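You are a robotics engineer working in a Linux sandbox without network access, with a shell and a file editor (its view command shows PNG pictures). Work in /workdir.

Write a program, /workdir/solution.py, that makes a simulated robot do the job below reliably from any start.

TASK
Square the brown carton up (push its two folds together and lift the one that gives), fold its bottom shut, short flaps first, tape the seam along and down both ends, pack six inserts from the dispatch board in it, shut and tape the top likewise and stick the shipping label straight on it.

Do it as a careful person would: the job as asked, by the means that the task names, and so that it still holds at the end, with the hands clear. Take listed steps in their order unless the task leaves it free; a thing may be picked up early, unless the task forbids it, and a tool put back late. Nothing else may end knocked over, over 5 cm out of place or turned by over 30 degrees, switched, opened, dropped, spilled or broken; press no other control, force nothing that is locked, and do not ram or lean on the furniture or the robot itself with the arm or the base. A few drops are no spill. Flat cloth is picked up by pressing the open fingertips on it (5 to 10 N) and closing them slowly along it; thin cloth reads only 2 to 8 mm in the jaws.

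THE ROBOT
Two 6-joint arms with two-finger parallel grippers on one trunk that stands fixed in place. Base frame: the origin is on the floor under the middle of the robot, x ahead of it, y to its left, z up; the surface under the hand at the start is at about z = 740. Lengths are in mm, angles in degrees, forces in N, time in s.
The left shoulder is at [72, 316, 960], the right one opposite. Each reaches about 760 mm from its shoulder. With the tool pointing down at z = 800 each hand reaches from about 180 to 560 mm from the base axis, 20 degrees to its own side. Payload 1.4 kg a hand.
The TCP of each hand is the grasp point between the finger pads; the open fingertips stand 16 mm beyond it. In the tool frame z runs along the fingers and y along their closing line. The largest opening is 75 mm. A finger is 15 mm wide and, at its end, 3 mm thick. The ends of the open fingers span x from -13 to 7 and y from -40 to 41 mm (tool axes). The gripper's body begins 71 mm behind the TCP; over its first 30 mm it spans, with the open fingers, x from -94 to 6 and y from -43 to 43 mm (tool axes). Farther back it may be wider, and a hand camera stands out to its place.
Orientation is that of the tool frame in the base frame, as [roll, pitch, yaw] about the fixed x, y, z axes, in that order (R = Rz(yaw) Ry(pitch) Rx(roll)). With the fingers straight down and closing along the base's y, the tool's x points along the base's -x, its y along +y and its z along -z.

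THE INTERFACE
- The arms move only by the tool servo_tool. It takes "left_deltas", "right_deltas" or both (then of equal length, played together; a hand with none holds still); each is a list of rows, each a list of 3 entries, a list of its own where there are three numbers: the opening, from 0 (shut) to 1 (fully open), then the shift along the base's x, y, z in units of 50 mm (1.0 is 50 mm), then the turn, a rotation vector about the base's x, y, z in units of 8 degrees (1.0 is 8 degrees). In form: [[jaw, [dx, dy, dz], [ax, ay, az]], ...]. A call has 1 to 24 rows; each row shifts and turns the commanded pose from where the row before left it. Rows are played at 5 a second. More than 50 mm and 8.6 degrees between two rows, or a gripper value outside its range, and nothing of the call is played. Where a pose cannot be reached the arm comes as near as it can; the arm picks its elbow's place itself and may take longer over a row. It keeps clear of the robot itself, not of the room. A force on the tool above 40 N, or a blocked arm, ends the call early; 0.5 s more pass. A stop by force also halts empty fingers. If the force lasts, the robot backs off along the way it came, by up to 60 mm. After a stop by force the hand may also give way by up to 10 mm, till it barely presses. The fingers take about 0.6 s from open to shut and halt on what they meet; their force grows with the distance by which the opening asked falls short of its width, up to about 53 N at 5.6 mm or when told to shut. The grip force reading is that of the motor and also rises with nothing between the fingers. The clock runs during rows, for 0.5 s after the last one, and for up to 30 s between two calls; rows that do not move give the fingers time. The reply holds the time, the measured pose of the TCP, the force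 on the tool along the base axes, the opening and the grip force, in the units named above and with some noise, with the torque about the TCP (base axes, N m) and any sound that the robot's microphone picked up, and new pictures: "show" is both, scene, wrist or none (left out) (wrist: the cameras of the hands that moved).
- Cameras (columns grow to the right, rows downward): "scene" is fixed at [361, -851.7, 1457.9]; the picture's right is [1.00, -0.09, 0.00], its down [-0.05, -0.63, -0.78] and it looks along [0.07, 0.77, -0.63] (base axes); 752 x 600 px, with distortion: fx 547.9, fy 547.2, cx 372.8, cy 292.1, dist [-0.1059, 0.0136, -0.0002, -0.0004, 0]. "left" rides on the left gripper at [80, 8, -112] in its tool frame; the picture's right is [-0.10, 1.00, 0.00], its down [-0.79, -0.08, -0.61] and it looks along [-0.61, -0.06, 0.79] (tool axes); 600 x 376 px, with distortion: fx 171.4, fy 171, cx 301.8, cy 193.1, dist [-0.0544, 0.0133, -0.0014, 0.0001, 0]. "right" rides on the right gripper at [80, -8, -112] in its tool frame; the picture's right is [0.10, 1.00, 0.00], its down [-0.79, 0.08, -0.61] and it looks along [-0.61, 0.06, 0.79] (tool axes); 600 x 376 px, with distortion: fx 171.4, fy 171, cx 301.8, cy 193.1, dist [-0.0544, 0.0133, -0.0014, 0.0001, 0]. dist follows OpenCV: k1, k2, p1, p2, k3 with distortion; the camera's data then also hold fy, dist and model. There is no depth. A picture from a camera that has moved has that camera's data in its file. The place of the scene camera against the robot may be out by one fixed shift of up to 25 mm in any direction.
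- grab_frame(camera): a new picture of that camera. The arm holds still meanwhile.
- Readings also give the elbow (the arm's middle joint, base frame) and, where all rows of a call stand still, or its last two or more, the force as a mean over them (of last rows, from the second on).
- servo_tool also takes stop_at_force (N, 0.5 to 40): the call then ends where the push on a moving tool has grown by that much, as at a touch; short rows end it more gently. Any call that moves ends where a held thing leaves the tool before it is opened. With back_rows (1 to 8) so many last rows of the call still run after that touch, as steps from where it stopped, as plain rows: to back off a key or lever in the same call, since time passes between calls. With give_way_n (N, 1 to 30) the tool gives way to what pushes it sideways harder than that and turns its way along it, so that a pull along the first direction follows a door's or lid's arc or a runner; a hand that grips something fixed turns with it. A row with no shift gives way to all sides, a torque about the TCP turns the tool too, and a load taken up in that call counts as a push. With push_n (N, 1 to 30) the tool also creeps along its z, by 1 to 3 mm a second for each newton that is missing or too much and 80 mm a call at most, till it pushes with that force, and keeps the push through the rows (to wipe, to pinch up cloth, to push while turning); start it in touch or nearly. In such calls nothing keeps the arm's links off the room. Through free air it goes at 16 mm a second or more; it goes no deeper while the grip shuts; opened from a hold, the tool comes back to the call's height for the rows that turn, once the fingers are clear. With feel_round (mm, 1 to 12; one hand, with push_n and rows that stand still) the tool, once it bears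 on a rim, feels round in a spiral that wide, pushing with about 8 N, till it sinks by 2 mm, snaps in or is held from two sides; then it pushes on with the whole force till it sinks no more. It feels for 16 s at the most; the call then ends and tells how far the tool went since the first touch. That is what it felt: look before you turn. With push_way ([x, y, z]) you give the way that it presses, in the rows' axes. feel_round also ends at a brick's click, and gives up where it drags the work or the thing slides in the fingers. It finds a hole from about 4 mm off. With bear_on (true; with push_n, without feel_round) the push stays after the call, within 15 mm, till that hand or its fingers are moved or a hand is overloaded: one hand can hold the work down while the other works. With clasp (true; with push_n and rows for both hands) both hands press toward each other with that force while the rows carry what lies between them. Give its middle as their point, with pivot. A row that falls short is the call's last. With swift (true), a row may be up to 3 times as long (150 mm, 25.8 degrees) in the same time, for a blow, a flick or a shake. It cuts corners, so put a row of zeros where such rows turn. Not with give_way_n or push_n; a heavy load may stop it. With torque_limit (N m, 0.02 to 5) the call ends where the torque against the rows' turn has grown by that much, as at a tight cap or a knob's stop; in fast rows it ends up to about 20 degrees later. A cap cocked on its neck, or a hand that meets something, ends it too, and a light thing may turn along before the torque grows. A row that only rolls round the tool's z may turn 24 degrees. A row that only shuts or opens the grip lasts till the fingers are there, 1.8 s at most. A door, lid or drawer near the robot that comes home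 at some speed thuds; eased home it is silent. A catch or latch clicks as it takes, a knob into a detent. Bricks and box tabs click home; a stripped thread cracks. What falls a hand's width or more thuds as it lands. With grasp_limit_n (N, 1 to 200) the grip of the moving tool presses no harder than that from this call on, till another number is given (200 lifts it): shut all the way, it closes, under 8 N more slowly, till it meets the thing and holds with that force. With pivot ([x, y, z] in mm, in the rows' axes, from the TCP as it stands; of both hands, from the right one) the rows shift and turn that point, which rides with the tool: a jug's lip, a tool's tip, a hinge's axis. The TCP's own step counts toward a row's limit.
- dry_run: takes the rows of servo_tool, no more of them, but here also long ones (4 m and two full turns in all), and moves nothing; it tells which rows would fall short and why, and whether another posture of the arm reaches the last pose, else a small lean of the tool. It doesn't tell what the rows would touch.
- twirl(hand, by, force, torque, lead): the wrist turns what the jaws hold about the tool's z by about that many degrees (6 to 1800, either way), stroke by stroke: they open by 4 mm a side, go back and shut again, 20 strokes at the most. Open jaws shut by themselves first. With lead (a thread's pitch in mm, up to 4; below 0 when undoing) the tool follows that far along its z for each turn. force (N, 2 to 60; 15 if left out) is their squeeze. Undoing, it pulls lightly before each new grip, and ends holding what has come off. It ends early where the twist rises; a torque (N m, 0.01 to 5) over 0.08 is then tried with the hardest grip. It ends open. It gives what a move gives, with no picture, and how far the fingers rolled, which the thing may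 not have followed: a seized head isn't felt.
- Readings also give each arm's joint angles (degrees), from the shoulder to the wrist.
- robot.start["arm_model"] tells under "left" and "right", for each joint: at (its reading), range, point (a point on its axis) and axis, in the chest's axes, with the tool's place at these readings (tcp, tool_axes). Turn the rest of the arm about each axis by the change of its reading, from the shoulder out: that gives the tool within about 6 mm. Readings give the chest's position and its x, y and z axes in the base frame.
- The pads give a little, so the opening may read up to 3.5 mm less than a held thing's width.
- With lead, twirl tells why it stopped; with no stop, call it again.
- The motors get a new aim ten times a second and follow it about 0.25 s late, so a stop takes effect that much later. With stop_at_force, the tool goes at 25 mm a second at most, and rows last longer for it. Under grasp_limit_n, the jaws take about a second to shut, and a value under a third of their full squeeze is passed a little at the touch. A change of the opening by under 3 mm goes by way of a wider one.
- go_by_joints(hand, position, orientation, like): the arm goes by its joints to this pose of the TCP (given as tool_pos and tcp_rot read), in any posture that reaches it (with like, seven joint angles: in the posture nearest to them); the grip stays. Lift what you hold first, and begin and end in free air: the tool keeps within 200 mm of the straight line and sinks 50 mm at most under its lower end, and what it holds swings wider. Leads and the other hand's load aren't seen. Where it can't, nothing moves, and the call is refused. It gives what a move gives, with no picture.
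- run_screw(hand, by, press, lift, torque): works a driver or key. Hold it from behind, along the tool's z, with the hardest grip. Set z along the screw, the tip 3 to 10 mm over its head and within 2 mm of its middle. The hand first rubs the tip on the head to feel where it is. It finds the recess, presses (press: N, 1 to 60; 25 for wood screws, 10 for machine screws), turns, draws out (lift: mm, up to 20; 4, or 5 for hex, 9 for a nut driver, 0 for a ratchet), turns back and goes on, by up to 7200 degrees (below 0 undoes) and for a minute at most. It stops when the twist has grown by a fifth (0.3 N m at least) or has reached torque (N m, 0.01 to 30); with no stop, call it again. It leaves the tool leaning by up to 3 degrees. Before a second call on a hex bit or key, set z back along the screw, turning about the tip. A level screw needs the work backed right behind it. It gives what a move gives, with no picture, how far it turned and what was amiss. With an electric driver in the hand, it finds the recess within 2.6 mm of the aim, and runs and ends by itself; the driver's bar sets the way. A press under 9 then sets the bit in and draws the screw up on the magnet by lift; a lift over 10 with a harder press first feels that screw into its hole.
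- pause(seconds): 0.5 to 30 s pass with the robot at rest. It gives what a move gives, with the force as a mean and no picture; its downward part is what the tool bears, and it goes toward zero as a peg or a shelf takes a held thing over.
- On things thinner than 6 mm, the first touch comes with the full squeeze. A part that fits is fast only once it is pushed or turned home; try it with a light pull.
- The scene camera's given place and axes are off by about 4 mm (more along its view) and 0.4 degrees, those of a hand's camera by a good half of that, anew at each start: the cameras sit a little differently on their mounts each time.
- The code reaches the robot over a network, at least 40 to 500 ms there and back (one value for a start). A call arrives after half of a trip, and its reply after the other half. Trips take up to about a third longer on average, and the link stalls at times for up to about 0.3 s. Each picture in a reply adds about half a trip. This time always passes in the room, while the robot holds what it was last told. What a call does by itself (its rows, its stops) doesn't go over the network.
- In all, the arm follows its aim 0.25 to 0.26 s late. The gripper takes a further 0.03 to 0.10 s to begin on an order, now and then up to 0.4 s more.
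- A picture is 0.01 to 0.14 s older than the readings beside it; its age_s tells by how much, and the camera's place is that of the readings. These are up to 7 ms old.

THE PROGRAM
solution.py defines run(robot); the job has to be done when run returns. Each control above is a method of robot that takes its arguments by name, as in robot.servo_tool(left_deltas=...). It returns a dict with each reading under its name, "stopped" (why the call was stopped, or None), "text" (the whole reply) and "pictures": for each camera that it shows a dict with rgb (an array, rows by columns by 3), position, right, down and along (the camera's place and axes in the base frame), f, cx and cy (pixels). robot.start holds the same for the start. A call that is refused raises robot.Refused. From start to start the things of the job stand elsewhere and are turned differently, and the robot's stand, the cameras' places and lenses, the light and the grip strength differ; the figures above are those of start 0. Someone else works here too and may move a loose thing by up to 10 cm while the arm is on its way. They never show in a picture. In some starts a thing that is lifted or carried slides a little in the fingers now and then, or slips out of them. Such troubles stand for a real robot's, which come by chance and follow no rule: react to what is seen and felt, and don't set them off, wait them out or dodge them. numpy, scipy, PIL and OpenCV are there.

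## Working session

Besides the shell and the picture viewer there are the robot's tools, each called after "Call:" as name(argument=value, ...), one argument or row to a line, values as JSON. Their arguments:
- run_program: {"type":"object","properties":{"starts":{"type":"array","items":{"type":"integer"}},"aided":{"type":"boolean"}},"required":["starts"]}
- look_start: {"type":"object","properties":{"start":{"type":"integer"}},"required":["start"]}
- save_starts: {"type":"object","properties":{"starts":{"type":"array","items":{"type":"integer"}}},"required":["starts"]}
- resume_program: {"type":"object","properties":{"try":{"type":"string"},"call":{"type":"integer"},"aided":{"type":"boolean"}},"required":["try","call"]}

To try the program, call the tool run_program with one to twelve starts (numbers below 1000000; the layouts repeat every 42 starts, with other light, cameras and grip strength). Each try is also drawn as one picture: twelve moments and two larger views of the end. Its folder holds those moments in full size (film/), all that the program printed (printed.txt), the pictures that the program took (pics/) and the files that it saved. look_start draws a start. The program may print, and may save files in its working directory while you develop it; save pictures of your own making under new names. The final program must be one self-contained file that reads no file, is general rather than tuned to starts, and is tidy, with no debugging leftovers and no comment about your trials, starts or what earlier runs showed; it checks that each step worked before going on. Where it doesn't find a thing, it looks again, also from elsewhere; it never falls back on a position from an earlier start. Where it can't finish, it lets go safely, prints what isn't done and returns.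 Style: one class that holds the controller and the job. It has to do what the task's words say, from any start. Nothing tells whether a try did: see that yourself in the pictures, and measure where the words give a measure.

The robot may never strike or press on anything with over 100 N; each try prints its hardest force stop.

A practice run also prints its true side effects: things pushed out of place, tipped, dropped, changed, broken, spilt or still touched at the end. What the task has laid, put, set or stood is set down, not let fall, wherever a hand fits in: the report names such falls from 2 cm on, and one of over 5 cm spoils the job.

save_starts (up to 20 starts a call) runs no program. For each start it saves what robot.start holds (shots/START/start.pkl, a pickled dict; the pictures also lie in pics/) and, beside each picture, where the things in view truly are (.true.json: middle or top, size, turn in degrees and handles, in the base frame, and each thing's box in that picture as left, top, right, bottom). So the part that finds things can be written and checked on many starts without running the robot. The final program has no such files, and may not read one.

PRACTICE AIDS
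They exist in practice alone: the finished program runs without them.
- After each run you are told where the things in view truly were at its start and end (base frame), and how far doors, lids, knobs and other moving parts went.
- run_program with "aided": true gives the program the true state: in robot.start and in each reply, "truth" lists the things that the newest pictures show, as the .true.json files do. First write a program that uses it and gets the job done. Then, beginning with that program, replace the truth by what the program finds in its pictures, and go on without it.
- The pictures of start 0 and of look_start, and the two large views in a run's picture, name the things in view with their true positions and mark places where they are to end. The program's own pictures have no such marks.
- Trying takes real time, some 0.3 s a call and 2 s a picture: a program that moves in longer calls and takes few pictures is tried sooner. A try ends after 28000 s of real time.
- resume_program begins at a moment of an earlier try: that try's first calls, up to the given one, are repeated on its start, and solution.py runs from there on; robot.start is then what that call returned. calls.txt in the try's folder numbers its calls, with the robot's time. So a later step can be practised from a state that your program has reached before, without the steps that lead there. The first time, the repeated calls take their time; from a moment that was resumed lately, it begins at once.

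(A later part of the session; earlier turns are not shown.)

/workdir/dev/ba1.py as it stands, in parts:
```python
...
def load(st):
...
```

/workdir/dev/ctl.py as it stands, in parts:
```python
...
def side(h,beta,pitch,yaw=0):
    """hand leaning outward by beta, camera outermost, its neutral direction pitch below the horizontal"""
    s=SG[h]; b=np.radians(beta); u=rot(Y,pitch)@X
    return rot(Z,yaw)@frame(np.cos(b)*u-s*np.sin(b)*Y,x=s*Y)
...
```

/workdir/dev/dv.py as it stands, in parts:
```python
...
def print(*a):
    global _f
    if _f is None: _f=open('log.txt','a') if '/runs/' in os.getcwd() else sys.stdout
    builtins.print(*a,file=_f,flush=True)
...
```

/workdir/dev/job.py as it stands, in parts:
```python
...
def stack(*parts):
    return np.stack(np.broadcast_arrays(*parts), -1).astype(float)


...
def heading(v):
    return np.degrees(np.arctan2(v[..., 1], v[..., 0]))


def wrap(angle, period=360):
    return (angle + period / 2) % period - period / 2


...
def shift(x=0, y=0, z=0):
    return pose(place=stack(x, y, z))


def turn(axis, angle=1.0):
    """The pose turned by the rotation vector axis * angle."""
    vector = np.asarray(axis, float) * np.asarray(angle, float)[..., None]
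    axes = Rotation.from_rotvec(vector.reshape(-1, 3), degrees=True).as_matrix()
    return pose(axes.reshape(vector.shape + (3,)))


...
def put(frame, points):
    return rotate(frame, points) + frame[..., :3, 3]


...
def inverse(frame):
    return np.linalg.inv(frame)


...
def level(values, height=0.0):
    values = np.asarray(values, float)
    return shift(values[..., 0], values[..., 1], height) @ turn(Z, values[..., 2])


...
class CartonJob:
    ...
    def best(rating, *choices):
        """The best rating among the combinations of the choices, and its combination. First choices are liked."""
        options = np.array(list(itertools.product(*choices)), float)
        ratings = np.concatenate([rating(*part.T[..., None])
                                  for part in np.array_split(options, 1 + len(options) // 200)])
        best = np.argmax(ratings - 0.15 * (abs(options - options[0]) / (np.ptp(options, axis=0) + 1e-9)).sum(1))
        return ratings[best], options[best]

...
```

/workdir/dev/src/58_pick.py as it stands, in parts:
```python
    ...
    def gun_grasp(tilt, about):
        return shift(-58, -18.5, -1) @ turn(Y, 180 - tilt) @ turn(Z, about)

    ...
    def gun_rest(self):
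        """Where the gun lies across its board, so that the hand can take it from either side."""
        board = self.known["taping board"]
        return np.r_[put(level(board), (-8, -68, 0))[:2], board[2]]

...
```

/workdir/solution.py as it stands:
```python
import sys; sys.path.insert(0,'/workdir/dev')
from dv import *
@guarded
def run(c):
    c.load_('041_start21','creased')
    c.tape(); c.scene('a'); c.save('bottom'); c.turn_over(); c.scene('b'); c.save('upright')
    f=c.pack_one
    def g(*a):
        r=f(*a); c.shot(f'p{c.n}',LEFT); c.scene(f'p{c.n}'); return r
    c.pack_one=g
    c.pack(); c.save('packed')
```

```bash
cd /workdir; cat dev/src/50_square.py dev/src/55_fold.py
```

```text
    # ---------------------------------------------------------------- squaring up

    def look_at_carton(self, skew=5, flaps=(3, 3, 3, 3), place=30):
        return self.look("carton", np.r_[place, place, place / 3, skew, flaps, np.zeros(4)])

    def expect(self, place=None, skew=None, flaps=None):
        """Notes what a step should have made of the carton."""
        values = self.known["carton"].copy()
        for where, new in ((slice(0, 3), place), (3, skew), (slice(4, 8), flaps)):
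            if new is not None:
                values[where] = new
        self.note("carton", values)

    def gap(self, places, length, width):
        """Distance from the other things of a rectangle on the table, for rows of x, y and yaw."""
        rim = outline(np.array([length / 2, width / 2, 1]))[0]
        rim = rim[rim[:, 2] > 0][::2] * [1, 1, 0]
        points = put(level(places)[..., None, :, :], np.vstack([rim + 745 * Z, rim + 780 * Z]))
        return np.min([box_distance(points, part).min(-1) for name, parts in self.things.items()
                       if name not in ("table", "table edge", "robot", "carton") for part in parts], 0)

    def on_table(self, places):
        """How far places lie beyond the table's near edge."""
        return put(inverse(level(self.known["table edge"])), np.asarray(places) * [1, 1, 0])[..., 0]

    def shove(self):
        """Slides the flat carton with two fingertips to where its folds are easy to get at."""
        start = self.known["carton"][:3]
        places = start + self.random.uniform(-1, 1, (900, 3)) ** 3 * [110, 90, 25]
        places[:450, 2] += 90 - start[2]
        places[0] = start
        gaps = self.gap(places, 414, 274)
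        worth = (np.minimum(gaps / 22, 1) - abs(places[:, 2] - 90) / 50 - abs(places[:, 1] + 40) / 700
                 - np.maximum(abs(places[:, 0] - 420) - 30, 0) / 200
                 - np.maximum(125 - self.on_table(places), 0) / 40)
        for i in np.argsort(-worth):
            if worth[i] < worth[0] + 0.25:
                return False
            path = np.linspace(start, places[i], 7)
            if self.gap(path, 414, 274).min() > min(gaps[0] - 1, 8):
                break
        print("   shove", start, path[-1], gaps[0], gaps[i])  # DEBUG
        ways = {}
        for hand in HANDS:
            def way(along, lean, pitch):
                return placed(sideways(hand, lean, pitch), HEEL, put(level(path), stack(hand * along, 0, 752)))
            ways[hand] = way(*self.choose("slide the carton", lambda *o: self.rating(
                hand, way(*o), 0, ignore=("table", "carton")), (115, 80), (25, 40, 10), (85, 70, 55, 40)))
        self.approach({h: shift(z=50) @ ways[h] for h in HANDS})
        self.move({h: ways[h][0] for h in HANDS}, step=12)
        self.track({h: ways[h][np.r_[0:7, 6, 6]] for h in HANDS}, dict.fromkeys(HANDS, level(np.zeros((9, 3)))),
                   -4 * Z, 7, free=(1, 1, 0))
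        self.move({h: [ways[h][-1], shift(z=50) @ ways[h][-1]] for h in HANDS})
        self.expect(path[-1])
        return True

    def floor_frame(self):
        """The frame on the floor under the middle of the wall that the lying carton rests on."""
        return level(self.known["carton"]) @ shift(85 * cos(self.known["carton"][3]))

    @staticmethod
    def fingers_at(hand, floor, along, across, height, lean, pitch, jaw=0):
        """Fingers that lean out along the lying carton, the outer one's end at this place."""
        tool = floor @ turn(X, pitch) @ aligned(stack(-hand * sin(lean), 0, -cos(lean)), Y)
        return placed(tool, TIP + stack(0, 37.5 * hand * jaw, 0),
                      put(floor, stack(along, across, height + 10 * abs(sin(pitch)))))

    def lift_fold(self, attempt):
        """Pushes the folds together, lifts the right one until the walls are past square, and lets it back."""
        floor, rest = self.floor_frame(), self.known["carton"][3]
        inward, slide, pitches = floor[:3, 0], 105 * (rest < 20), (0, -10, -20, -30, -40, 10)
        skews = np.maximum(rest, [0, 0, 0, 8 + 3 * (attempt % 2), 16, 28, 40, 52, 65, 78, 90, 103, 116])
        push = np.interp(skews, (12, 16, 28, 52, 78), (21 + min(attempt, 3), 14, 7, 5, 3.5))[:, None] * inward
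        rise = np.interp(skews, (52, 90), (0.6, -3))[:, None] * Z

        def stop(out, across, lean, pitch):
            along = 123 + out * np.array([1, 1, 0, 0, 0, 0]) - slide * np.array([0, 0, 0, 1, 1, 1]) + [0, 0, 0, 0, 0, 40]
            return self.fingers_at(LEFT, floor, along, across, TABLE + np.array([70, 0, 0, 2, 2, 40]),
                                   np.where(np.arange(6) < 4, lean, 55), pitch)

        def lift(out, across, lean, pitch):
            step = np.arange(len(skews))
            return self.fingers_at(RIGHT, floor, -123 - 170 * cos(skews) - out * (step < 2), across,
                                   TABLE - np.interp(skews, (28, 90), (6, 14)) + 170 * sin(skews) + 70 * (step == 0),
                                   lean + (15 - lean) * np.interp(skews, (16, 52), (0, 1)), pitch)

        clear = {"jaw": 0, "ignore": ("table", "carton")}
        left = stop(*self.choose("stop the fold", lambda *o: self.rating(LEFT, stop(*o), **clear),
                                 (16, 9), (0, 15, -15, 30, -30), (38, 28, 18), pitches))
        right = lift(*self.choose("lift the fold", lambda *o: self.rating(RIGHT, lift(*o), **clear),
                                  (16, 9), (0, 15, -15, 30, -30), (-15, -8, 0), pitches))

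        def press(held, steps):
            self.move({LEFT: np.tile(left[held], (len(steps), 1, 1)), RIGHT: right[steps]},
                      {LEFT: -2.5 * Z - push[steps], RIGHT: (push + rise)[steps]}, step=8)

        def span():
            return np.linalg.norm(put(self.tool(LEFT), TIP) - put(self.tool(RIGHT), TIP))

        self.approach({LEFT: left, RIGHT: right})
        self.move({LEFT: left[1], RIGHT: right[1]}, step=12)
        self.move({LEFT: left[1:3], RIGHT: right[1:3]}, {h: [-2 * Z, -2 * Z - 3 * h * inward] for h in HANDS}, step=4)
        flat = span()
        self.move({LEFT: left[2], RIGHT: right[3]}, {LEFT: -2 * Z - 4 * inward, RIGHT: rise[3] + 4 * inward}, step=8)
        press(2, [3])
        press(2, [4, 5, 6])
        print("   span", round(flat), round(span()))  # DEBUG
        if rest < 12 and not 11 < flat - span() < 48:
            self.move({LEFT: left[[2, 2, 1, 0]], RIGHT: right[[4, 2, 1, 0]]},
                      {h: np.outer((3, 2, 0, 0), -h * inward) for h in HANDS}, step=12)
            return
        press(2, [7, 8, 9, 10])
        right = pose(place=-slide * inward) @ right
        self.move({LEFT: left[3], RIGHT: right[10]}, {LEFT: -Z - 4 * inward, RIGHT: 2.5 * inward - Z}, step=10)
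        press(4, [10, 11, 12])
        self.move({RIGHT: [*right[10:6:-1], pose(place=30 * (Z - inward)) @ right[7]],
                   LEFT: left[[4, 4, 4, 4, 5]]}, {h: np.outer((2, 1, 0, 0, 0), -h * inward) for h in HANDS}, step=14)
        self.expect(np.r_[put(floor, (85 * cos(125) - slide, 0, 0))[:2], self.known["carton"][2]], 55)

    def overbend(self):
        """Takes the upper right edge between the open fingers and leans the carton far over to the left.

        The left hand stops the lower edge until the pressure from above keeps it from sliding.
        """
        floor, rest = self.floor_frame(), self.known["carton"][3]
        inward, pitches = floor[:3, 0], (0, -10, -20, -30, -40, 10)
        skews = np.r_[rest, rest, np.linspace(rest, 110, 5), 124, 138, 124, 110, 96, 96]
        out, up = np.array([[28, 28] + 10 * [0] + [25], [55, 5] + 9 * [0] + [5, 55]])
        push = (np.outer([0, 0, 1.5, 3, 3, 3, 1.5, 1, 1, 0.5, 0, 0, 0], inward)
                - np.outer([0, 0, 0, 1, 2, 4, 8, 8, 9, 6, 3, 0, 0], Z))

        def stop(lean, across, pitch):
            return self.fingers_at(LEFT, floor, 123 + np.array([25, 20, 0, 30, 75]), across,
                                   TABLE + np.array([50, 1, 1, 25, 90]), lean - np.array([0, 0, 0, 0, 15]), pitch)

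        def astride(across, pitch):
            along = -123 - out - 170 * cos(skews) - 25 * np.tan(np.radians(np.maximum(skews, 60) - 90))
            return self.fingers_at(RIGHT, floor, along, across, TABLE - 21 + up + 170 * sin(skews), 30, pitch, 0.66)

        left = stop(*self.choose("stop the edge", lambda *o: self.rating(LEFT, stop(*o), 0, ignore=("table", "carton")),
                                 (55, 48, 40), (0, 15, -15, 30, -30), pitches))
        right = astride(*self.choose("bend the carton", lambda *o: self.rating(RIGHT, astride(*o), 0.66, ignore=("carton",)),
                                     (0, 15, -15, 30), pitches))
        self.approach({LEFT: left, RIGHT: right}, {RIGHT: 0.66})
        self.move({LEFT: left[1:3], RIGHT: right[1:3]}, {LEFT: -2 * Z, RIGHT: push[1:3]}, step=10)
        self.move({LEFT: left[[2] * 4], RIGHT: right[3:7]}, {LEFT: -2 * Z - 3 * inward, RIGHT: push[3:7]}, step=8)
        self.move({LEFT: left[2:]}, step=20)
        self.move({RIGHT: right[7:9]}, {RIGHT: push[7:9]}, step=8)
        self.call("pause", seconds=4)
        self.move({RIGHT: right[9:]}, {RIGHT: push[9:]}, step=14)
        self.expect(np.r_[floor[:2, 3], self.known["carton"][2]], 88)

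    def square_up(self):
        self.look_at_carton(skew=0, flaps=np.zeros(4))
        for _ in range(2):
            if self.shove():
                self.look_at_carton(skew=0, flaps=np.zeros(4))
        for attempt in range(8):
            skew = self.known["carton"][3]
            if skew > 84:
                return
            if skew < 40:
                self.lift_fold(attempt)
            else:
                self.overbend()
            self.look_at_carton(skew=35, place=45)
        raise RuntimeError("the carton does not stay square")

    # ---------------------------------------------------------------- moving the carton, folding its flaps

    def free_place(self, x, y, yaw):
        """The place nearest to this one where the standing carton is on the table and clear of the other things."""
        shifts = self.random.uniform(-1, 1, (600, 3)) ** 3 * [130, 130, 0]
        places = shifts + [x, y, yaw]
        lack = (np.maximum(25 - self.gap(places, 250, 180), 0)
                + np.maximum(97 + 20 * abs(cos(yaw)) - self.on_table(places), 0))
        return places[np.argmin(np.linalg.norm(shifts, axis=1) + 5 * lack)]

    def tumble(self, posture, place, flaps):
        """Clasps the carton on the near side of its balance point, so that it swings over as it is lifted."""
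        square, half = (90, 122) if self.posture == "lying" else (180, 87)
        before, after = self.known["carton"], np.r_[place, 90, flaps]
        start = pose(place=balance(self.things["carton"])) @ turn(Z, before[2] - square) @ shift(-32, 0, -2)
        end = pose(place=balance(carton_parts(after, posture))) @ turn(Z, after[2] - square)
        corners = put(inverse(start), np.vstack([put(frame, sizes * list(itertools.product((-1, 1), repeat=3)))
                                                 for frame, sizes in self.things["carton"]]))
        share = np.array([0, 0, 0, 0, 0.2, 0.4, 0.6, 0.8, 1, 1, 1, 1])
        clear = np.array([0, 0, 0, 35, 35, 35, 35, 35, 35, 15, -8, 0])
        out = half + np.r_[30, np.zeros(10), 35]
        path = blend(start, end, share) @ shift(-0.6 * share * np.maximum(clear, 0))
        path[:, 2, 3] = TABLE + clear - rotate(turn(Y, 90 * share)[:, None], corners)[..., 2].min(1)
        ways = {}
        for hand in HANDS:
            def way(lean, pitch, sweep, roll):
                return placed(path @ sideways(hand, lean, pitch + sweep * share) @ turn(Z, hand * roll),
                              TIP + np.multiply.outer(cos(roll), HEEL - TIP), put(path, np.outer(hand * out, Y)))

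            ways[hand] = way(*self.choose("turn the carton over", lambda *o: self.touching(hand, way(*o), 0, 1),
                                          (55, 62, 45, 35), (42, 30, 54, 18), (60, 45), (0, 30, -30, -60, 60, -90)))
        self.approach(ways)
        squeeze = np.array([0] + 9 * [4.5] + [0])[:, None] * path[1:, :3, 1]
        for rows, step in ((slice(0, 2), 6), (slice(2, 10), 12), (slice(10, 11), 10)):
            self.move({h: ways[h][1:][rows] for h in HANDS},
                      {h: (0.7 * Z * (clear[1:, None] > 0) - h * squeeze)[rows] for h in HANDS}, step=step)
        self.posture = posture
        self.note("carton", after)

    def at_flap(self, hand, flap, angles, reach, lean, pitch, point=HEEL, off=0):
        """Poses of the shut fingers on a flap's outer face, so far from its crease; and the flap's axes."""
        values = self.known["carton"] + np.multiply.outer(angles - self.known["carton"][4 + flap], np.eye(12)[4 + flap])
        frame = carton_parts(values, self.posture)[4 + flap][0]
        tool = turn(Z, self.known["carton"][2] - (90 if flap % 2 else 180)) @ sideways(hand, lean, pitch)
        return placed(tool, point, put(frame, stack(0, 2 + off, reach - FLAP / 2))), frame

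    def fold_short_flaps(self, furthest):
        """Presses both short flaps in at once, far enough for them to stay down."""
        flap = {LEFT: 1, RIGHT: 3}

        def way(hand, pitch, off=0):
            angles = np.r_[np.linspace(min(self.known["carton"][4 + flap[hand]], 80), furthest, 11), furthest]
            lean = np.interp(angles, (0, 40, 90, 120, 140, 160), (50, 42, 38, 33, 24, 11))
            return self.at_flap(hand, flap[hand], angles, 66, lean, pitch,
                                HEEL + np.outer(np.interp(angles, (60, 120), (0, 1)), TOE - HEEL), off)

        pitch = {h: self.choose("fold a short flap", lambda p: self.rating(h, way(h, p)[0], 0, ignore=("carton",)),
                                (88, 78, 68, 58, 98))[0] for h in HANDS}
        self.approach({h: way(h, pitch[h], 30)[0] for h in HANDS})
        self.move({h: way(h, pitch[h])[0][0] for h in HANDS}, step=12, rest=False)
        self.track(*({h: way(h, pitch[h])[i] for h in HANDS} for i in (0, 1)), -2 * Y, 9)
        self.move({h: way(h, pitch[h])[0][[9, 8, 7, 6, 4, 2]] for h in HANDS}, step=15)
        self.expect(flaps=self.known["carton"][4:8] * [1, 0, 1, 0] + [0, 85, 0, 85])

    def drag(self, place):
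        """Pinches a standing flap and slides the carton round by it."""
        places = level(np.linspace(self.known["carton"][:3], place, 7))
        path = pose(place=np.outer([55, 0, 3, 3, 3, 3, 3, 3, 55], Z)) @ places[np.r_[0, 0:7, 6]] @ inverse(places[0])

        def way(flap, along, tilt, about):
            flaps = np.array([frame for frame, _ in self.things["carton"][4:8]])
            return path @ flaps[flap.astype(int)] @ shift(along, 0, FLAP / 2 - 20) @ turn(Y, 180 + tilt) @ turn(Z, about)

        found = {h: self.best(lambda *o: self.touching(h, way(*o), 0.7, 1),
                              (0, 2), (0, 35, -35, 70, -70), (0, 20, -20, 38, -38, 50, -50), (0, 180)) for h in HANDS}
        hand = max(HANDS, key=lambda h: found[h][0])
        print("   choose drag", hand, found[hand][1], round(found[hand][0], 2))  # DEBUG
        poses = way(*found[hand][1])
        self.approach({hand: poses}, {hand: 0.7})
        self.move({hand: poses[1]}, step=15)
        self.grip(hand, 0)
        self.track({hand: poses[np.r_[2:8, 7]]}, {hand: places}, 0 * Z, 5, free=(1, 1, 0))
        self.move({hand: poses[7]})
        self.grip(hand, 0.7)
        self.move({hand: poses[8]})
        self.expect(place)
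        if place[2] > 225:
            values = self.known["carton"]
            self.note("carton", np.r_[values[:4] - [0, 0, 180, 0], np.roll(values[4:].reshape(2, 4), 2, 1).ravel()])

    def crease_long_flaps(self):
        """Folds each long flap down once, the other hand steadying the carton, so that they lean inward."""
        flap = {LEFT: 2, RIGHT: 0}

        def way(hand, pitch, lean, off=0):
            angles = np.linspace(min(self.known["carton"][4 + flap[hand]], 60), 97, 8)
            return self.at_flap(hand, flap[hand], angles, 62, lean - angles / 13, pitch, off=off)

        def wall(hand, pitch, lean, off=0):
            return self.at_flap(hand, flap[hand], np.zeros(8), -18, lean, pitch, off=off)

        grip = {h: self.choose("fold a long flap", lambda *o: np.minimum(*(
            self.rating(h, poses(h, *o)[0], 0, ignore=("carton",)) for poses in (way, wall))),
            (58, 45, 70, 32, 82), (55, 45, 35)) for h in HANDS}
        for hand in HANDS:
            self.approach({hand: way(hand, *grip[hand], 25)[0], -hand: wall(-hand, *grip[-hand], 25)[0]})
            ways = {hand: way(hand, *grip[hand]), -hand: wall(-hand, *grip[-hand])}
            self.move({h: ways[h][0][0] for h in HANDS}, step=10, rest=False)
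            self.track(*({h: ways[h][i] for h in HANDS} for i in (0, 1)), -1.5 * Y, 9)
            self.move({hand: way(hand, *grip[hand], 18)[0][[6, 4, 2]], -hand: wall(-hand, *grip[-hand], 25)[0][:3]}, step=18)
            self.expect(flaps=np.where(np.arange(4) == flap[hand], 45, self.known["carton"][4:8]))
```

```bash
cd /workdir; cat dev/src/58_pick.py dev/src/60_tape.py dev/src/70_pack.py dev/src/99_end.py; cat dev/lg dev/fake dev/all.py
```

```text
    # ---------------------------------------------------------------- picking up and putting down

    def pick(self, hand, name, height, grasp, jaw, widths, retreat=(0, 0, 70)):
        """Takes a thing by a grasp in its own frame, after a last look from close by. Tells whether it has it."""
        before = self.known[name]
        above = eased(hand, level(before, height) @ shift(*retreat) @ grasp)
        self.approach({hand: np.array([above, level(before, height) @ grasp])}, {hand: jaw})
        values = self.look(name, (15, 15, 6), (hand,), [self.picture(hand)])
        if np.linalg.norm(values[:2] - before[:2]) > 12 or not self.jaw[hand]:
            return False
        tool = level(values, height) @ grasp
        self.move({hand: [blend(above, tool, 0.5), tool]}, step=12)
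        self.settle(hand, within=2)
        self.grip(hand, 0)
        if widths[0] < self.opening(hand) < widths[1]:
            del self.things[name]
            return True
        self.grip(hand, jaw)
        self.move({hand: above})
        return False

    def carry(self, hand, frame, weight, centre, balls, point):
        """Notes what the hand holds: its frame in the tool's, and its weight, balls and working point."""
        self.held[hand], self.point[hand] = frame, put(frame, point)
        self.load[hand] = weight, put(frame, centre), np.column_stack([put(frame, balls[:, :3]), balls[:, 3]])

    def release(self, hand, jaw):
        """Lets the held thing sink onto what is under it, and opens the hand."""
        self.load[hand], self.point[hand] = None, TIP
        self.move({hand: self.wanted(hand)})
        self.grip(hand, jaw)

    @staticmethod
    def gun_grasp(tilt, about):
        return shift(-58, -18.5, -1) @ turn(Y, 180 - tilt) @ turn(Z, about)

    def take_gun(self, about, *places):
        """Grips the gun's handle so that it can be laid at these places: with about 180 the camera faces its roll."""
        for _ in range(4):
            frames = level(np.array([self.known["gun"], *places]), GUN_HEIGHT)
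            grasp = self.gun_grasp(*self.choose("take the tape gun", lambda *o: self.rating(
                RIGHT, frames @ self.gun_grasp(*o), 0.7, 2, ("gun", "table", "taping board")),
                (10, 3, 17) if about else (20, 10, 30, 0), (about,)))
            if self.pick(RIGHT, "gun", GUN_HEIGHT, grasp, 0.7, (16, 26)):
                self.carry(RIGHT, inverse(grasp), GUN_WEIGHT, GUN_BALANCE, GUN_BALLS, ROLLER)
                if about:
                    self.check_gun((12, 8, 0))
                return self.move({RIGHT: [self.wanted(RIGHT), shift(z=100) @ self.wanted(RIGHT)]}, step=15)
        raise RuntimeError("the tape gun cannot be taken")

    def check_gun(self, spread=(14, 2, 20)):
        """Sees how far the gun has slid along the tool's x and z, and turned about its y."""
        view = self.picture(RIGHT)
        grip = view["pose"] @ inverse(self.mount[RIGHT])

        def slid(values):
            return shift(values[..., 0], 0, values[..., 1]) @ turn(Y, values[..., 2]) @ self.held[RIGHT]

        def rings(values):
            return [(grip @ slid(values) @ shift(36, 8, 24), np.array([radius, radius, 0.1])) for radius in (55, 38)]

        values, found = self.fit(rings, [view], np.zeros(3), spread)
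        print("   in hand", values, round(found, 2), put(slid(values), ROLLER) - self.point[RIGHT])  # DEBUG
        if found > 0.3:
            self.carry(RIGHT, slid(values), GUN_WEIGHT, GUN_BALANCE, GUN_BALLS, ROLLER)

    def lay_gun(self, place):
        tool = level(place, GUN_HEIGHT) @ inverse(self.held[RIGHT])
        self.approach({RIGHT: np.array([shift(z=75) @ tool, tool])})
        if self.point[RIGHT][0] > 0:
            self.check_gun()
            tool = level(place, GUN_HEIGHT) @ inverse(self.held[RIGHT])
        self.move({RIGHT: [shift(z=25) @ tool, shift(z=7) @ tool]}, step=8)
        self.release(RIGHT, 0.7)
        self.move({RIGHT: shift(z=75) @ tool})
        self.note("gun", place)

    def gun_rest(self):
        """Where the gun lies across its board, so that the hand can take it from either side."""
        board = self.known["taping board"]
        return np.r_[put(level(board), (-8, -68, 0))[:2], board[2]]

    def shift_gun(self, place):
        """Lays the gun at this place, unless it is there."""
        for _ in range(4):
            if (abs(wrap(self.known["gun"] - place)) < (20, 20, 12)).all():
                return
            self.take_gun(0, place)
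            self.lay_gun(place)
            self.look("gun", (25, 25, 10), (RIGHT,))
        raise RuntimeError("the tape gun does not come to its place")

    # ---------------------------------------------------------------- taping

    def rolling(self, carton, along, up, slope, across=0):
        """Poses of the hand with the gun's roller at these places of the carton and its handle rising by slope."""
        gun = carton @ aligned(Y, stack(-cos(slope), 0, -sin(slope)))
        return placed(gun, ROLLER, put(carton, stack(along, across, up))) @ inverse(self.held[RIGHT])

    def hold_flap(self):
        """The left hand folds the left long flap down and bears on it, which also keeps the carton in place."""
        for _ in range(3):
            values = np.tile(self.known["carton"], (4, 1))
            values[:, 6] = np.interp(range(4), (1, 3), (min(values[0, 6], 90), 90))
            carton, flap = carton_frame(values[0], self.posture), carton_parts(values, self.posture)[6][0]
            gun = solve(RIGHT, self.rolling(carton, np.linspace(-110, 110, 9), ON_TOP, np.linspace(76, 46, 9)))

            def way(along, slope, about):
                tool = carton @ turn(Z, about) @ aligned(stack(0, cos(slope), -sin(slope)), Z)
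                return placed(tool, HEEL, put(flap, stack(-along, 2, -7)) + np.outer((45, 0, 0, 0), Z))

            poses = way(*self.choose("hold the flap", lambda *o: np.minimum(
                self.rating(LEFT, way(*o), 0, ignore=("carton",)),
                self.apart(RIGHT, gun, solve(LEFT, way(*o))[:, 3:]).min(-1) / 11),
                (10, 35, -15, 60), (46, 42, 50, 38), (0, -12, 12, -25, 25)))
            self.approach({LEFT: poses})
            self.look("carton", (12, 12, 4, 3, 12, 3, 12, 3, 0, 0, 0, 0), (LEFT,), [self.picture(LEFT)])
            if np.linalg.norm(self.known["carton"][:2] - values[0, :2]) < 8 and np.allclose(self.wanted(LEFT), poses[0], atol=1):
                self.move({LEFT: poses[1:]}, {LEFT: np.outer((0, -7, -13), Z)}, step=8)
                return self.expect(flaps=np.maximum(self.known["carton"][4:8], (0, 88, 90, 88)))
        raise RuntimeError("the carton is not where the hand would hold it")

    def roll(self, carton, press, *places):
        """Rolls the roller along these places, pressing with this force in the carton's axes. Counts the tape's rips."""
        poses, rips = self.rolling(carton, *places), self.rips
        self.move({RIGHT: poses[0]}, step=8, rest=False)
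        self.track({RIGHT: poses}, {RIGHT: np.broadcast_to(carton, poses.shape)}, press, 7, free=press == 0)
        self.move({RIGHT: poses[-1]}, rest=False)
        return self.rips - rips

    def hover(self, carton, *places):
        """Leads the roller through the air."""
        self.move({RIGHT: self.rolling(carton, *np.array(places, float).T)}, step=15)
        self.settle(RIGHT, within=3.5)
        self.check_gun()

    def tack(self, carton, harder):
        """Folds the right long flap down with the roller and fixes both flaps with a short piece of tape."""
        angles = np.linspace(min(self.known["carton"][4], 70), 90, 4)
        across, up = 85 - 77 * sin(angles) + 14 * cos(angles), 51 + 77 * cos(angles) + 14 * sin(angles)
        self.travel(RIGHT, self.rolling(carton, -55, up[0] + 25, 66, across[0] + 10))
        self.hover(carton, (-50, up[0] + 8, 70, across[0]))
        self.move({RIGHT: self.rolling(carton, -50, up, 70, across)}, {RIGHT: np.outer((0, -1, -3, -5), Z)},
                  step=8, rest=False)
        self.roll(carton, -(10 + harder) * Z, np.linspace(-50, 30, 5), ON_TOP, 70, np.array([6, 3, 2, 2, 2]))
        self.hover(carton, (40, ON_TOP + 25, 70), (-100, ON_TOP + 25, 75), (-160, ON_TOP + 10, 85))

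    def strip(self, carton, harder, wanted):
        """Lays the wanted parts of a strip up the far wall, along the seam and down the near wall."""
        rips = np.zeros(3)
        self.travel(RIGHT, self.rolling(carton, -160, ON_TOP + 10, 85))
        if wanted[0]:
            self.hover(carton, (-155, 10, 92), (-ON_WALL - 10, 10, 92))
            rips[0] = self.roll(carton, (6 + harder) * X, -ON_WALL, np.array([10, 10, 21, 32]), 92)
        self.hover(carton, (-ON_WALL - 10, 55, 90), (-130, ON_TOP + 12, 82), (-110, ON_TOP + 8, 76))
        if wanted[1]:
            along = np.r_[-110, np.linspace(-110, 110, 9)]
            rips[1] = self.roll(carton, -(9 + harder) * Z, along, ON_TOP, 61 - along * 15 / 110)
        self.hover(carton, (115, ON_TOP + 10, 45), (ON_WALL + 10, ON_TOP, 42), (ON_WALL + 10, 34, 40))
        if wanted[2]:
            rips[2] = self.roll(carton, -(6 + harder) * X, ON_WALL, np.array([34, 34, 22, 10]), 40)
        self.hover(carton, (ON_WALL + 15, 20, 42), (ON_WALL + 30, 110, 50))
        return rips

    def taped(self, carton):
        """For places along the seam, whether the holding hand's camera sees the orange tape there."""
        view = self.picture(LEFT)
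        points = put(carton, stack(np.arange(-108, 109, 8)[:, None], (-8, 8, 45, 55), 53))
        colours = np.log(self.sample(cv2.blur(view["rgb"], (3, 3)), self.pixels(view, points)) + 8.0)
        warmth = colours[..., 0] - colours[..., 2]
        print("   warmth", (10 * (warmth[:, :2].max(1) - np.median(warmth[:, 2:]))).round().astype(int))  # DEBUG
        return warmth[:, :2].max(1) > np.median(warmth[:, 2:]) + 0.17

    def tape(self):
        """Tacks the long flaps down and tapes the seam and both ends, going over what is missing again."""
        self.shift_gun(self.gun_rest())
        self.take_gun(180)
        self.hold_flap()
        rips = np.zeros(3)
        for attempt, aside in enumerate((0, 0, -9, 9, 0)):
            self.look("carton", (8, 8, 3, 2, 25, 0, 0, 0, 0, 0, 0, 0), (), [self.picture(LEFT)])
            carton = carton_frame(self.known["carton"], self.posture)
            if self.taped(carton).sum() < 4:
                self.tack(carton @ shift(0, aside), min(attempt, 2))
                if self.taped(carton).sum() < 4:
                    continue
            self.expect(flaps=np.full(4, 90))
            wanted = [rips[0] < 2, not self.taped(carton).all(), rips[2] < 2]
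            rips += self.strip(carton @ shift(0, aside), min(attempt, 2), wanted)
            print("   rips", rips)  # DEBUG
            if min(rips[::2]) >= 2 - (attempt > 1) and self.taped(carton).all():
                break
        else:
            raise RuntimeError("the tape does not stick all along the seam")
        self.move({LEFT: [self.wanted(LEFT), shift(z=50) @ self.wanted(LEFT)]})
        self.park(LEFT)
        self.lay_gun(self.gun_rest())

    # ---------------------------------------------------------------- turning over and packing

    def turn_over(self):
        """Two quarter turns bring the carton from its open flaps onto its taped bottom."""
        self.look_at_carton()
        self.tumble("on end", self.free_place(430, -20, 180), np.r_[np.zeros(4), np.full(4, 90)])
        self.look_at_carton(flaps=np.full(4, 8))
        self.tumble("upright", self.free_place(400, 10, 180), self.known["carton"][4:])
        self.look_at_carton(flaps=np.full(4, 8))

    @staticmethod
    def insert_grasp(end, lean, offset):
        return turn(Z, 90 + end) @ shift(offset, 0, 26) @ turn(Y, 180 - lean)

    def lowering(self, along, across, end, lean, offset, roll):
        """Poses of the hand that lead an insert down between the standing flaps to a place on the floor."""
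        height = np.array([200, 160, 125, 90, 55, 22, 5])
        place = shift(along - 12 * np.sign(along) * (height > 20), across * np.where(height > 80, 0.6, 1), height - 46)
        return eased(LEFT, carton_frame(self.known["carton"], self.posture) @ place @ turn(X, roll * np.sign(across))
                     @ turn(Z, 90 - end) @ self.insert_grasp(end, lean, offset))

    def pack_one(self, along, across, waiting):
        """Moves the handiest of the waiting inserts to this place on the carton's floor. Tells which, if any."""
        def rating(name):
            def rate(end, lean, offset, roll):
                taking = shift(z=np.array([40, 0])) @ level(self.known[name], BOARD_TOP) @ self.insert_grasp(end, lean, offset)
                return np.minimum(self.rating(LEFT, self.lowering(along, across, end, lean, offset, roll), 0.64, 2, ("table",)),
                                  self.rating(LEFT, taking, 0.9, 2, (name, "table", "dispatch board")) + 0.1)
            return self.best(rate, (0, 180), *(((30, 37, 23), (0, -12)) if along else ((8, 0, 16), (12, 22, 0))), (6, 0))

        found = {name: rating(name) for name in waiting}
        name = max(waiting, key=lambda name: found[name][0])
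        worth, option = found[name]
        print("   choose pack", along, across, name, option, round(worth, 2))  # DEBUG
        if worth < -0.3:
            raise RuntimeError("there is no reach or room to pack an insert")
        grasp = self.insert_grasp(*option[:3])
        if not self.pick(LEFT, name, BOARD_TOP, grasp, 0.92, (42, 52)):
            return None
        self.carry(LEFT, inverse(grasp), INSERT_WEIGHT, 17 * Z, INSERT_BALLS, np.zeros(3))
        self.move({LEFT: eased(LEFT, shift(z=70) @ self.wanted(LEFT))}, step=18)
        self.approach({LEFT: self.lowering(along, across, *option)})
        self.look("carton", (12, 12, 4, 2, 6, 6, 6, 6, 0, 0, 0, 0), (), [self.picture(LEFT)])
        for nudge in (0, 7, -7, 13, -13):
            poses = self.lowering(along + nudge, across, *option)
            self.move({LEFT: poses[4 * bool(nudge):5]}, step=16)
            self.settle(LEFT, within=2)
            self.move({LEFT: poses[5]}, step=8)
            if self.error(LEFT)[2] > -7:
                break
        self.move({LEFT: poses[6]}, step=8)
        self.release(LEFT, 0.78)
        self.move({LEFT: poses[::-1]}, step=20)
        return name

    def pack(self):
        """Fills the end that is farther from the left hand, turns the carton, and fills the other end and the middle."""
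        waiting = list(INSERTS)
        for number, (along, across) in enumerate(itertools.product((-80, -80, 0), (-32, 30))):
            if number == 2:
                self.drag(self.free_place(405, 0, 270))
                self.look_at_carton(flaps=np.full(4, 8))
            for _ in range(4):
                name = self.pack_one(along, across, waiting)
                if name:
                    waiting.remove(name)
                    break


def run(robot):
    CartonJob(robot).run()
cd /workdir/runs; n=$(ls -d */ | tail -1 | cut -c1-3); for d in ${2:-$n}_start${3:-*}; do echo "# $d"; tail -3 $d/printed.txt | cut -c1-200; sed 's/  */ /g; s/\[ /[/g; s/ \]/]/g; s/\. / /g; s/\.\]/]/g; s/ F\[[^]]*\]//g' $d/log.txt | grep -Ev '^ *(File|self\.|~|\^|super|raise|return)' | awk -v J=${J:-1} '{ if (J && $1=="true") printf " =%s", substr($0,6); else printf "\n%s", $0 }' | grep -E "${G:-.}" | cut -c1-${1:-200}; done
cd /workdir; bash dev/build; timeout 300 python3 -c "
import solution as S
S.run(S.Fake(${1:-0}))"
"""runs solution.py's steps on the fake robot in all layouts; prints the worst ratings"""
import os; os.environ["OMP_NUM_THREADS"]=os.environ["OPENBLAS_NUM_THREADS"]="1"
import sys,io; sys.path.insert(0,'/workdir'); sys.path.insert(0,'/workdir/dev')
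import dv; from dv import *
from multiprocessing import Pool
steps=sys.argv[1]; thr=float(sys.argv[2]); ns=list(map(int,sys.argv[3:])) or range(42)
def one(n):
    dv._f=io.StringIO(); c=Dev(Fake(n)); c.tour(); c.survey(None); err=''
    try: exec(steps,globals(),{'c':c})
    except Exception as e: err=' !! '+str(e)+' @'+'>'.join(f'{f.name}:{f.lineno}' for f in traceback.extract_tb(e.__traceback__)[2:5])
    L=[re.sub(' +',' ',l.replace('choose','')) for l in dv._f.getvalue().split('\n') if l.startswith('   choose') and float(l.split()[-1])<thr or os.environ.get('SHOW','@') in l]
    return f'{n}: '+'; '.join(dict.fromkeys(L))+err if L or err else ''
seen={}
with Pool(2) as p:
    for r in p.imap(one,ns):
        k=r.split(":",1)[-1]; seen[k]=seen.get(k,0)+1
        if r and seen[k]<3: builtins.print(r,flush=True)
builtins.print({k[:40]:v for k,v in seen.items() if v>2})
```

View /workdir/runs/048_start21/died_scene.png

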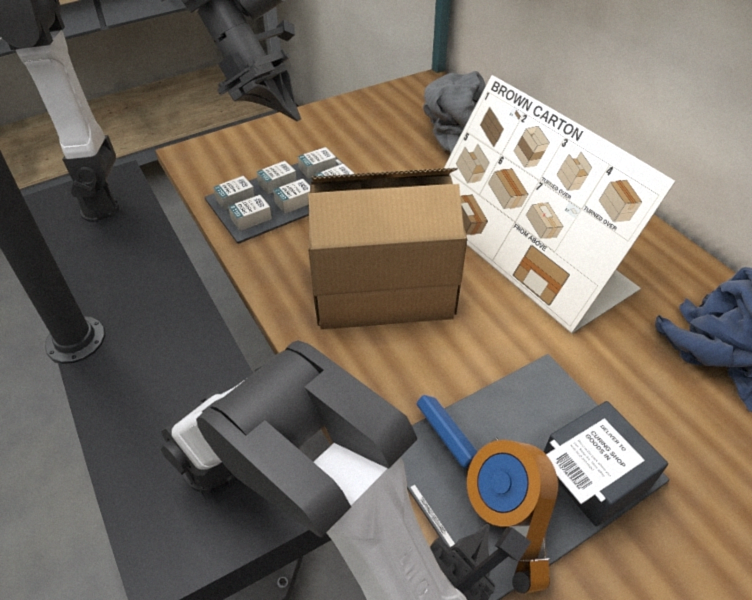

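```bash
cd /workdir; J=0 bash dev/lg 220; ls runs/048_start21 runs/048_start21/pics; python3 dev/mont.py 1 2.5 380,330,700,600 runs/048_start21/died_scene.png 2>&1 | tail -3; cat dev/mont.py
```

```text
# 048_start21
 choose take the tape gun [20 0] 1.06
 look gun [448.7 -377.9 2.9] 0.54
 look gun [377.7 -439.9 -90.9] 0.22
 look wide gun [378.6 -439.6 -91.1] 0.22
 look gun [383.5 -431 -92.2] 0.24
 look wide gun [384 -430.3 -92.1] 0.24
 look gun [386 -430.1 -91] 0.24
 look wide gun [386.2 -430.1 -90.9] 0.24
 def tape(s): s.fake_tape=0; super().tape()
 try: return super().look(name,spread,*a,**k)
RuntimeError: the gun is not to be seen
[280] died t=558 | l p[370.6 81 1049.9] e[1.2 0.1 2] o0 | r p[305.1 -521.8 840.2] e[1.8 -2.9 3.5] o0
 true [451.9 -38.7 876 -205.7] bB=50 bW=92 fB=50 lB=90 lW=88 tilt 90
== checkpoint died call 281 t 558.5 real 68
runs/048_start21:
calls.txt
died.pkl
died_scene.png
film
film.png
log.txt
look0264.pk
look0280.pk
pics
printed.txt
solution.py

runs/048_start21/pics:
306_right.json
306_right.png
308_right.json
308_right.png
321_right.json
321_right.png
323_right.json
323_right.png
325_right.json
325_right.png
326_scene.json
326_scene.png
import sys
from PIL import Image, ImageDraw
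def mont(files,cols=2,scale=1.0,out='/tmp/m.png',crop=None):
    ims=[Image.open(f).convert('RGB') for f in files]
    if crop: ims=[i.crop(crop) for i in ims]
    ims=[i.resize((int(i.width*scale),int(i.height*scale)),Image.LANCZOS) for i in ims]
    w=max(i.width for i in ims); h=max(i.height for i in ims)
    W=Image.new('RGB',(w*cols,h*((len(ims)+cols-1)//cols)))
    for k,(i,f) in enumerate(zip(ims,files)):
        ImageDraw.Draw(i).text((4,4),f.split('/')[-1],fill=(255,255,0)); W.paste(i,((k%cols)*w,(k//cols)*h))
    W.save(out)
if __name__=='__main__':
    a=sys.argv[1:]; crop=None
    if ',' in a[2]: crop=tuple(map(int,a.pop(2).split(',')))
    mont(a[2:],int(a[0]),float(a[1]),crop=crop)
```

```bash
cd /workdir; python3 dev/mont.py 2 1.2 runs/048_start21/pics/30[68]_right.png runs/048_start21/pics/32[135]_right.png
```

```text
(no output)
```

View /tmp/m.png

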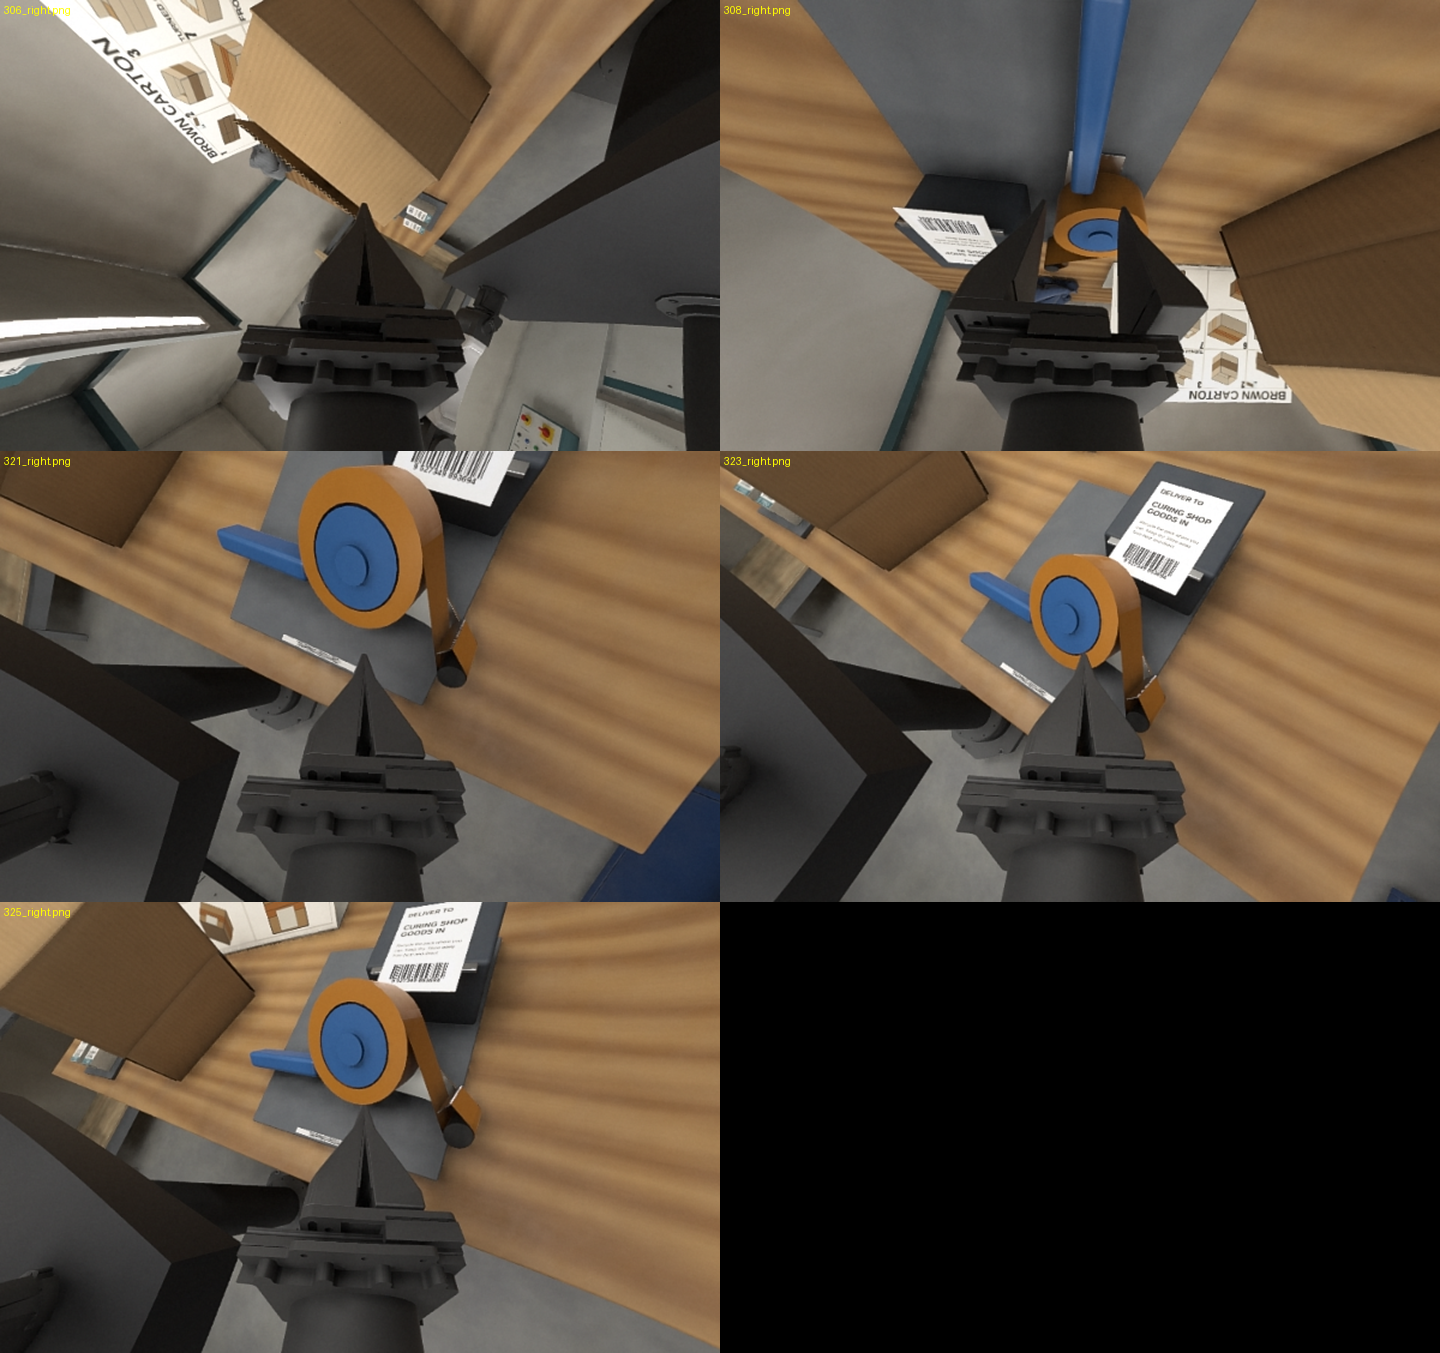

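```bash
cd /workdir; python3 -c "
import sys; sys.path.insert(0,'dev')
import pickle,numpy as np
from dv import *
d=pickle.load(open('runs/048_start21/died.pkl','rb'))
for k,v in d['truth'].items():
    if 'carton' not in k: print(k,{a:b for a,b in v.items() if a not in('name','box')})
for k,v in d['known'].items(): print(k,v)
L=pickle.load(open('dev/layouts.pk','rb'))
for n in range(0,42,4):
    o=L[n]; B=inverse(level(o['taping board'])); print(n,o['taping board'],'gun',put(B,np.r_[o['gun'][:2],0])[:2],wrap(o['gun'][2]-o['taping board'][2]),'label',put(B,np.r_[o['label'][:2],0])[:2],wrap(o['label'][2]-o['taping board'][2]),o['table'])
"; sed -n 300,330p runs/048_start21/calls.txt | cut -c1-200
```

```text
shipping label {'centre': [496.0, -529.0, 823.0], 'size': [76.0, 114.0, 0.0], 'yaw': -91.0, 'tilt': 0, 'foot_top_z': [822.0, 824.0]}
dispatch board {'centre': [436.0, 304.0, 744.0], 'size': [180.0, 320.0, 8.0], 'yaw': 92.0, 'tilt': 0, 'foot_top_z': [740.0, 748.0]}
taping board {'centre': [451.0, -458.0, 744.0], 'size': [270.0, 330.0, 8.0], 'yaw': -91.0, 'tilt': 0, 'foot_top_z': [740.0, 748.0]}
blue tape gun {'centre': [385.0, -457.0, 795.0], 'size': [307.0, 125.0, 58.0], 'yaw': -93.0, 'tilt': 46, 'foot_top_z': [715.0, 874.0], 'handles': [[378.0, -365.0, 773.0]]}
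label feeder {'centre': [522.0, -530.0, 785.0], 'size': [120.0, 118.0, 75.0], 'yaw': -91.0, 'tilt': 0, 'foot_top_z': [748.0, 823.0]}
table edge [220.1   0.    1.9]
leaflet [659.8 -86.9   4.8]
carton [452.9 -40.5 156.2  88.6  52.7  89.5  53.2  99.1   0.    0.    0.    0. ]
taping board [ 448.4 -449.6  -89.3]
gun [ 380.3 -442.4  -89.3]
label [ 494.1 -518.5  -89.4]
dispatch board [412.1 313.7 -86.3]
insert 1 [304.9 348.  -85.3]
insert 2 [406.7 354.5 -84.2]
insert 3 [508.1 360.9 -88. ]
insert 4 [310.1 266.3 -87.1]
insert 5 [411.9 272.5 -87. ]
insert 6 [513.4 279.  -85. ]
0 [ 435.2 -422.3  -86. ] gun [-69.   4.] 92.0 label [70. 45.] 0.0 [235.   0.   0.]
4 [ 551.6 -360.6  -88. ] gun [-69.   4.] 92.0 label [70. 45.] 0.0 [335.   0.   0.]
8 [ 526.4 -434.   -75. ] gun [-69.   4.] 92.0 label [70. 45.] 0.0 [235.   0.   0.]
12 [ 395. -465.  -90.] gun [-69.   4.] 92.0 label [70. 45.] 0.0 [185.   0.   0.]
16 [ 384.2 -407.2  -91. ] gun [-69.   4.] 92.0 label [70. 45.] 0.0 [185.   0.   0.]
20 [ 390.8 -406.8  -89. ] gun [-69.   4.] 92.0 label [70. 45.] 0.0 [185.   0.   0.]
24 [ 469.4 -516.5  -87. ] gun [-69.   4.] 92.0 label [70. 45.] 0.0 [235.   0.   0.]
28 [ 395. -465.  -90.] gun [-69.   4.] 92.0 label [70. 45.] 0.0 [185.   0.   0.]
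32 [ 516.1 -468.2  -85. ] gun [-69.   4.] 92.0 label [70. 45.] 0.0 [285.   0.   0.]
36 [ 428.4 -412.5  -87. ] gun [-69.   4.] 92.0 label [70. 45.] 0.0 [235.   0.   0.]
40 [ 468.8 -517.8  -89. ] gun [-69.   4.] 92.0 label [70. 45.] 0.0 [235.   0.   0.]
```

```bash
cd /workdir; python3 - <<'E'
import re
p='dev/src/58_pick.py'; s=open(p).read()
a=s.index('    def gun_rest(self):'); b=s.index('    def shift_gun')
s=s[:a]+'''    def gun_rest(self):
        """Where the gun can lie across its board, so that the hand can take it from either side."""
        board = self.known["taping board"]

        def place(x, y, yaw):
            return stack(*np.moveaxis(put(level(board), stack(x, y, 0))[..., :2], -1, 0), board[2] + yaw)

        def rating(*option):
            frames = level(place(*option), GUN_HEIGHT)
            return np.min([self.rating(RIGHT, frames @ self.gun_grasp(*grasp), 0.7, 2, ("gun", "table", "taping board", "carton"))
                           for grasp in ((20, 0), (10, 180))], 0)

        return place(*self.best(rating, (-8, -28), (-92, -104), (0, -15, 15, -30))[1])

'''+s[b:]
open(p,'w').write(s)
E
bash dev/build; SHOW=rest python3 dev/all.py "r=c.gun_rest(); B=level(c.known['taping board']); c.things.pop('carton'); c.shift_gun(r); c.take_gun(180); print('rest',put(inverse(B),np.r_[r[:2],0])[:2].round(),round(r[2]-c.known['taping board'][2]))" 0.6 2>&1 | cut -c1-200
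```

```text
0: rest [ -8. -92.] 0
1: rest [ -8. -92.] 0
2: rest [ -8. -92.] -15
6: rest [ -8. -92.] -15
13: rest [ -8. -92.] 15
22: rest [ -8. -92.] 15
38: rest [ -8. -92.] -30
{' rest [ -8. -92.] 0': 32, ' rest [ -8. -92.] -15': 7}
```

```bash
cd /workdir; python3 - <<'E'
p='dev/src/58_pick.py'; s=open(p).read()
a=s.index('    def gun_rest(self):'); b=s.index('    def shift_gun')
s=s[:a]+'''    def gun_rest(self):
        """Where the gun can lie across its board, clear of the label, for the hand to take it from either side."""
        def frame(x, yaw):
            return level(self.known["taping board"], GUN_HEIGHT) @ shift(x, -88) @ turn(Z, yaw) @ shift(-36, -8)

        rest = frame(*self.best(lambda *o: np.min([
            self.rating(RIGHT, frame(*o) @ self.gun_grasp(*grasp), 0.7, 2, ("gun", "table", "taping board", "carton"))
            for grasp in ((20, 0), (10, 180))], 0), (28, 8), (0, -15, 15, -30))[1])
        return np.r_[rest[:2, 3], heading(rest[:3, 0])]

'''+s[b:]
open(p,'w').write(s)
E
bash dev/build; python3 dev/all.py "r=c.gun_rest(); B=level(c.known['taping board']); c.things.pop('carton'); h=c.known['gun']; c.shift_gun(r); c.take_gun(180); c.lay_gun(r); c.shift_gun(h)" 0.6 2>&1 | cut -c1-200
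```

```text
{'': 42}
```

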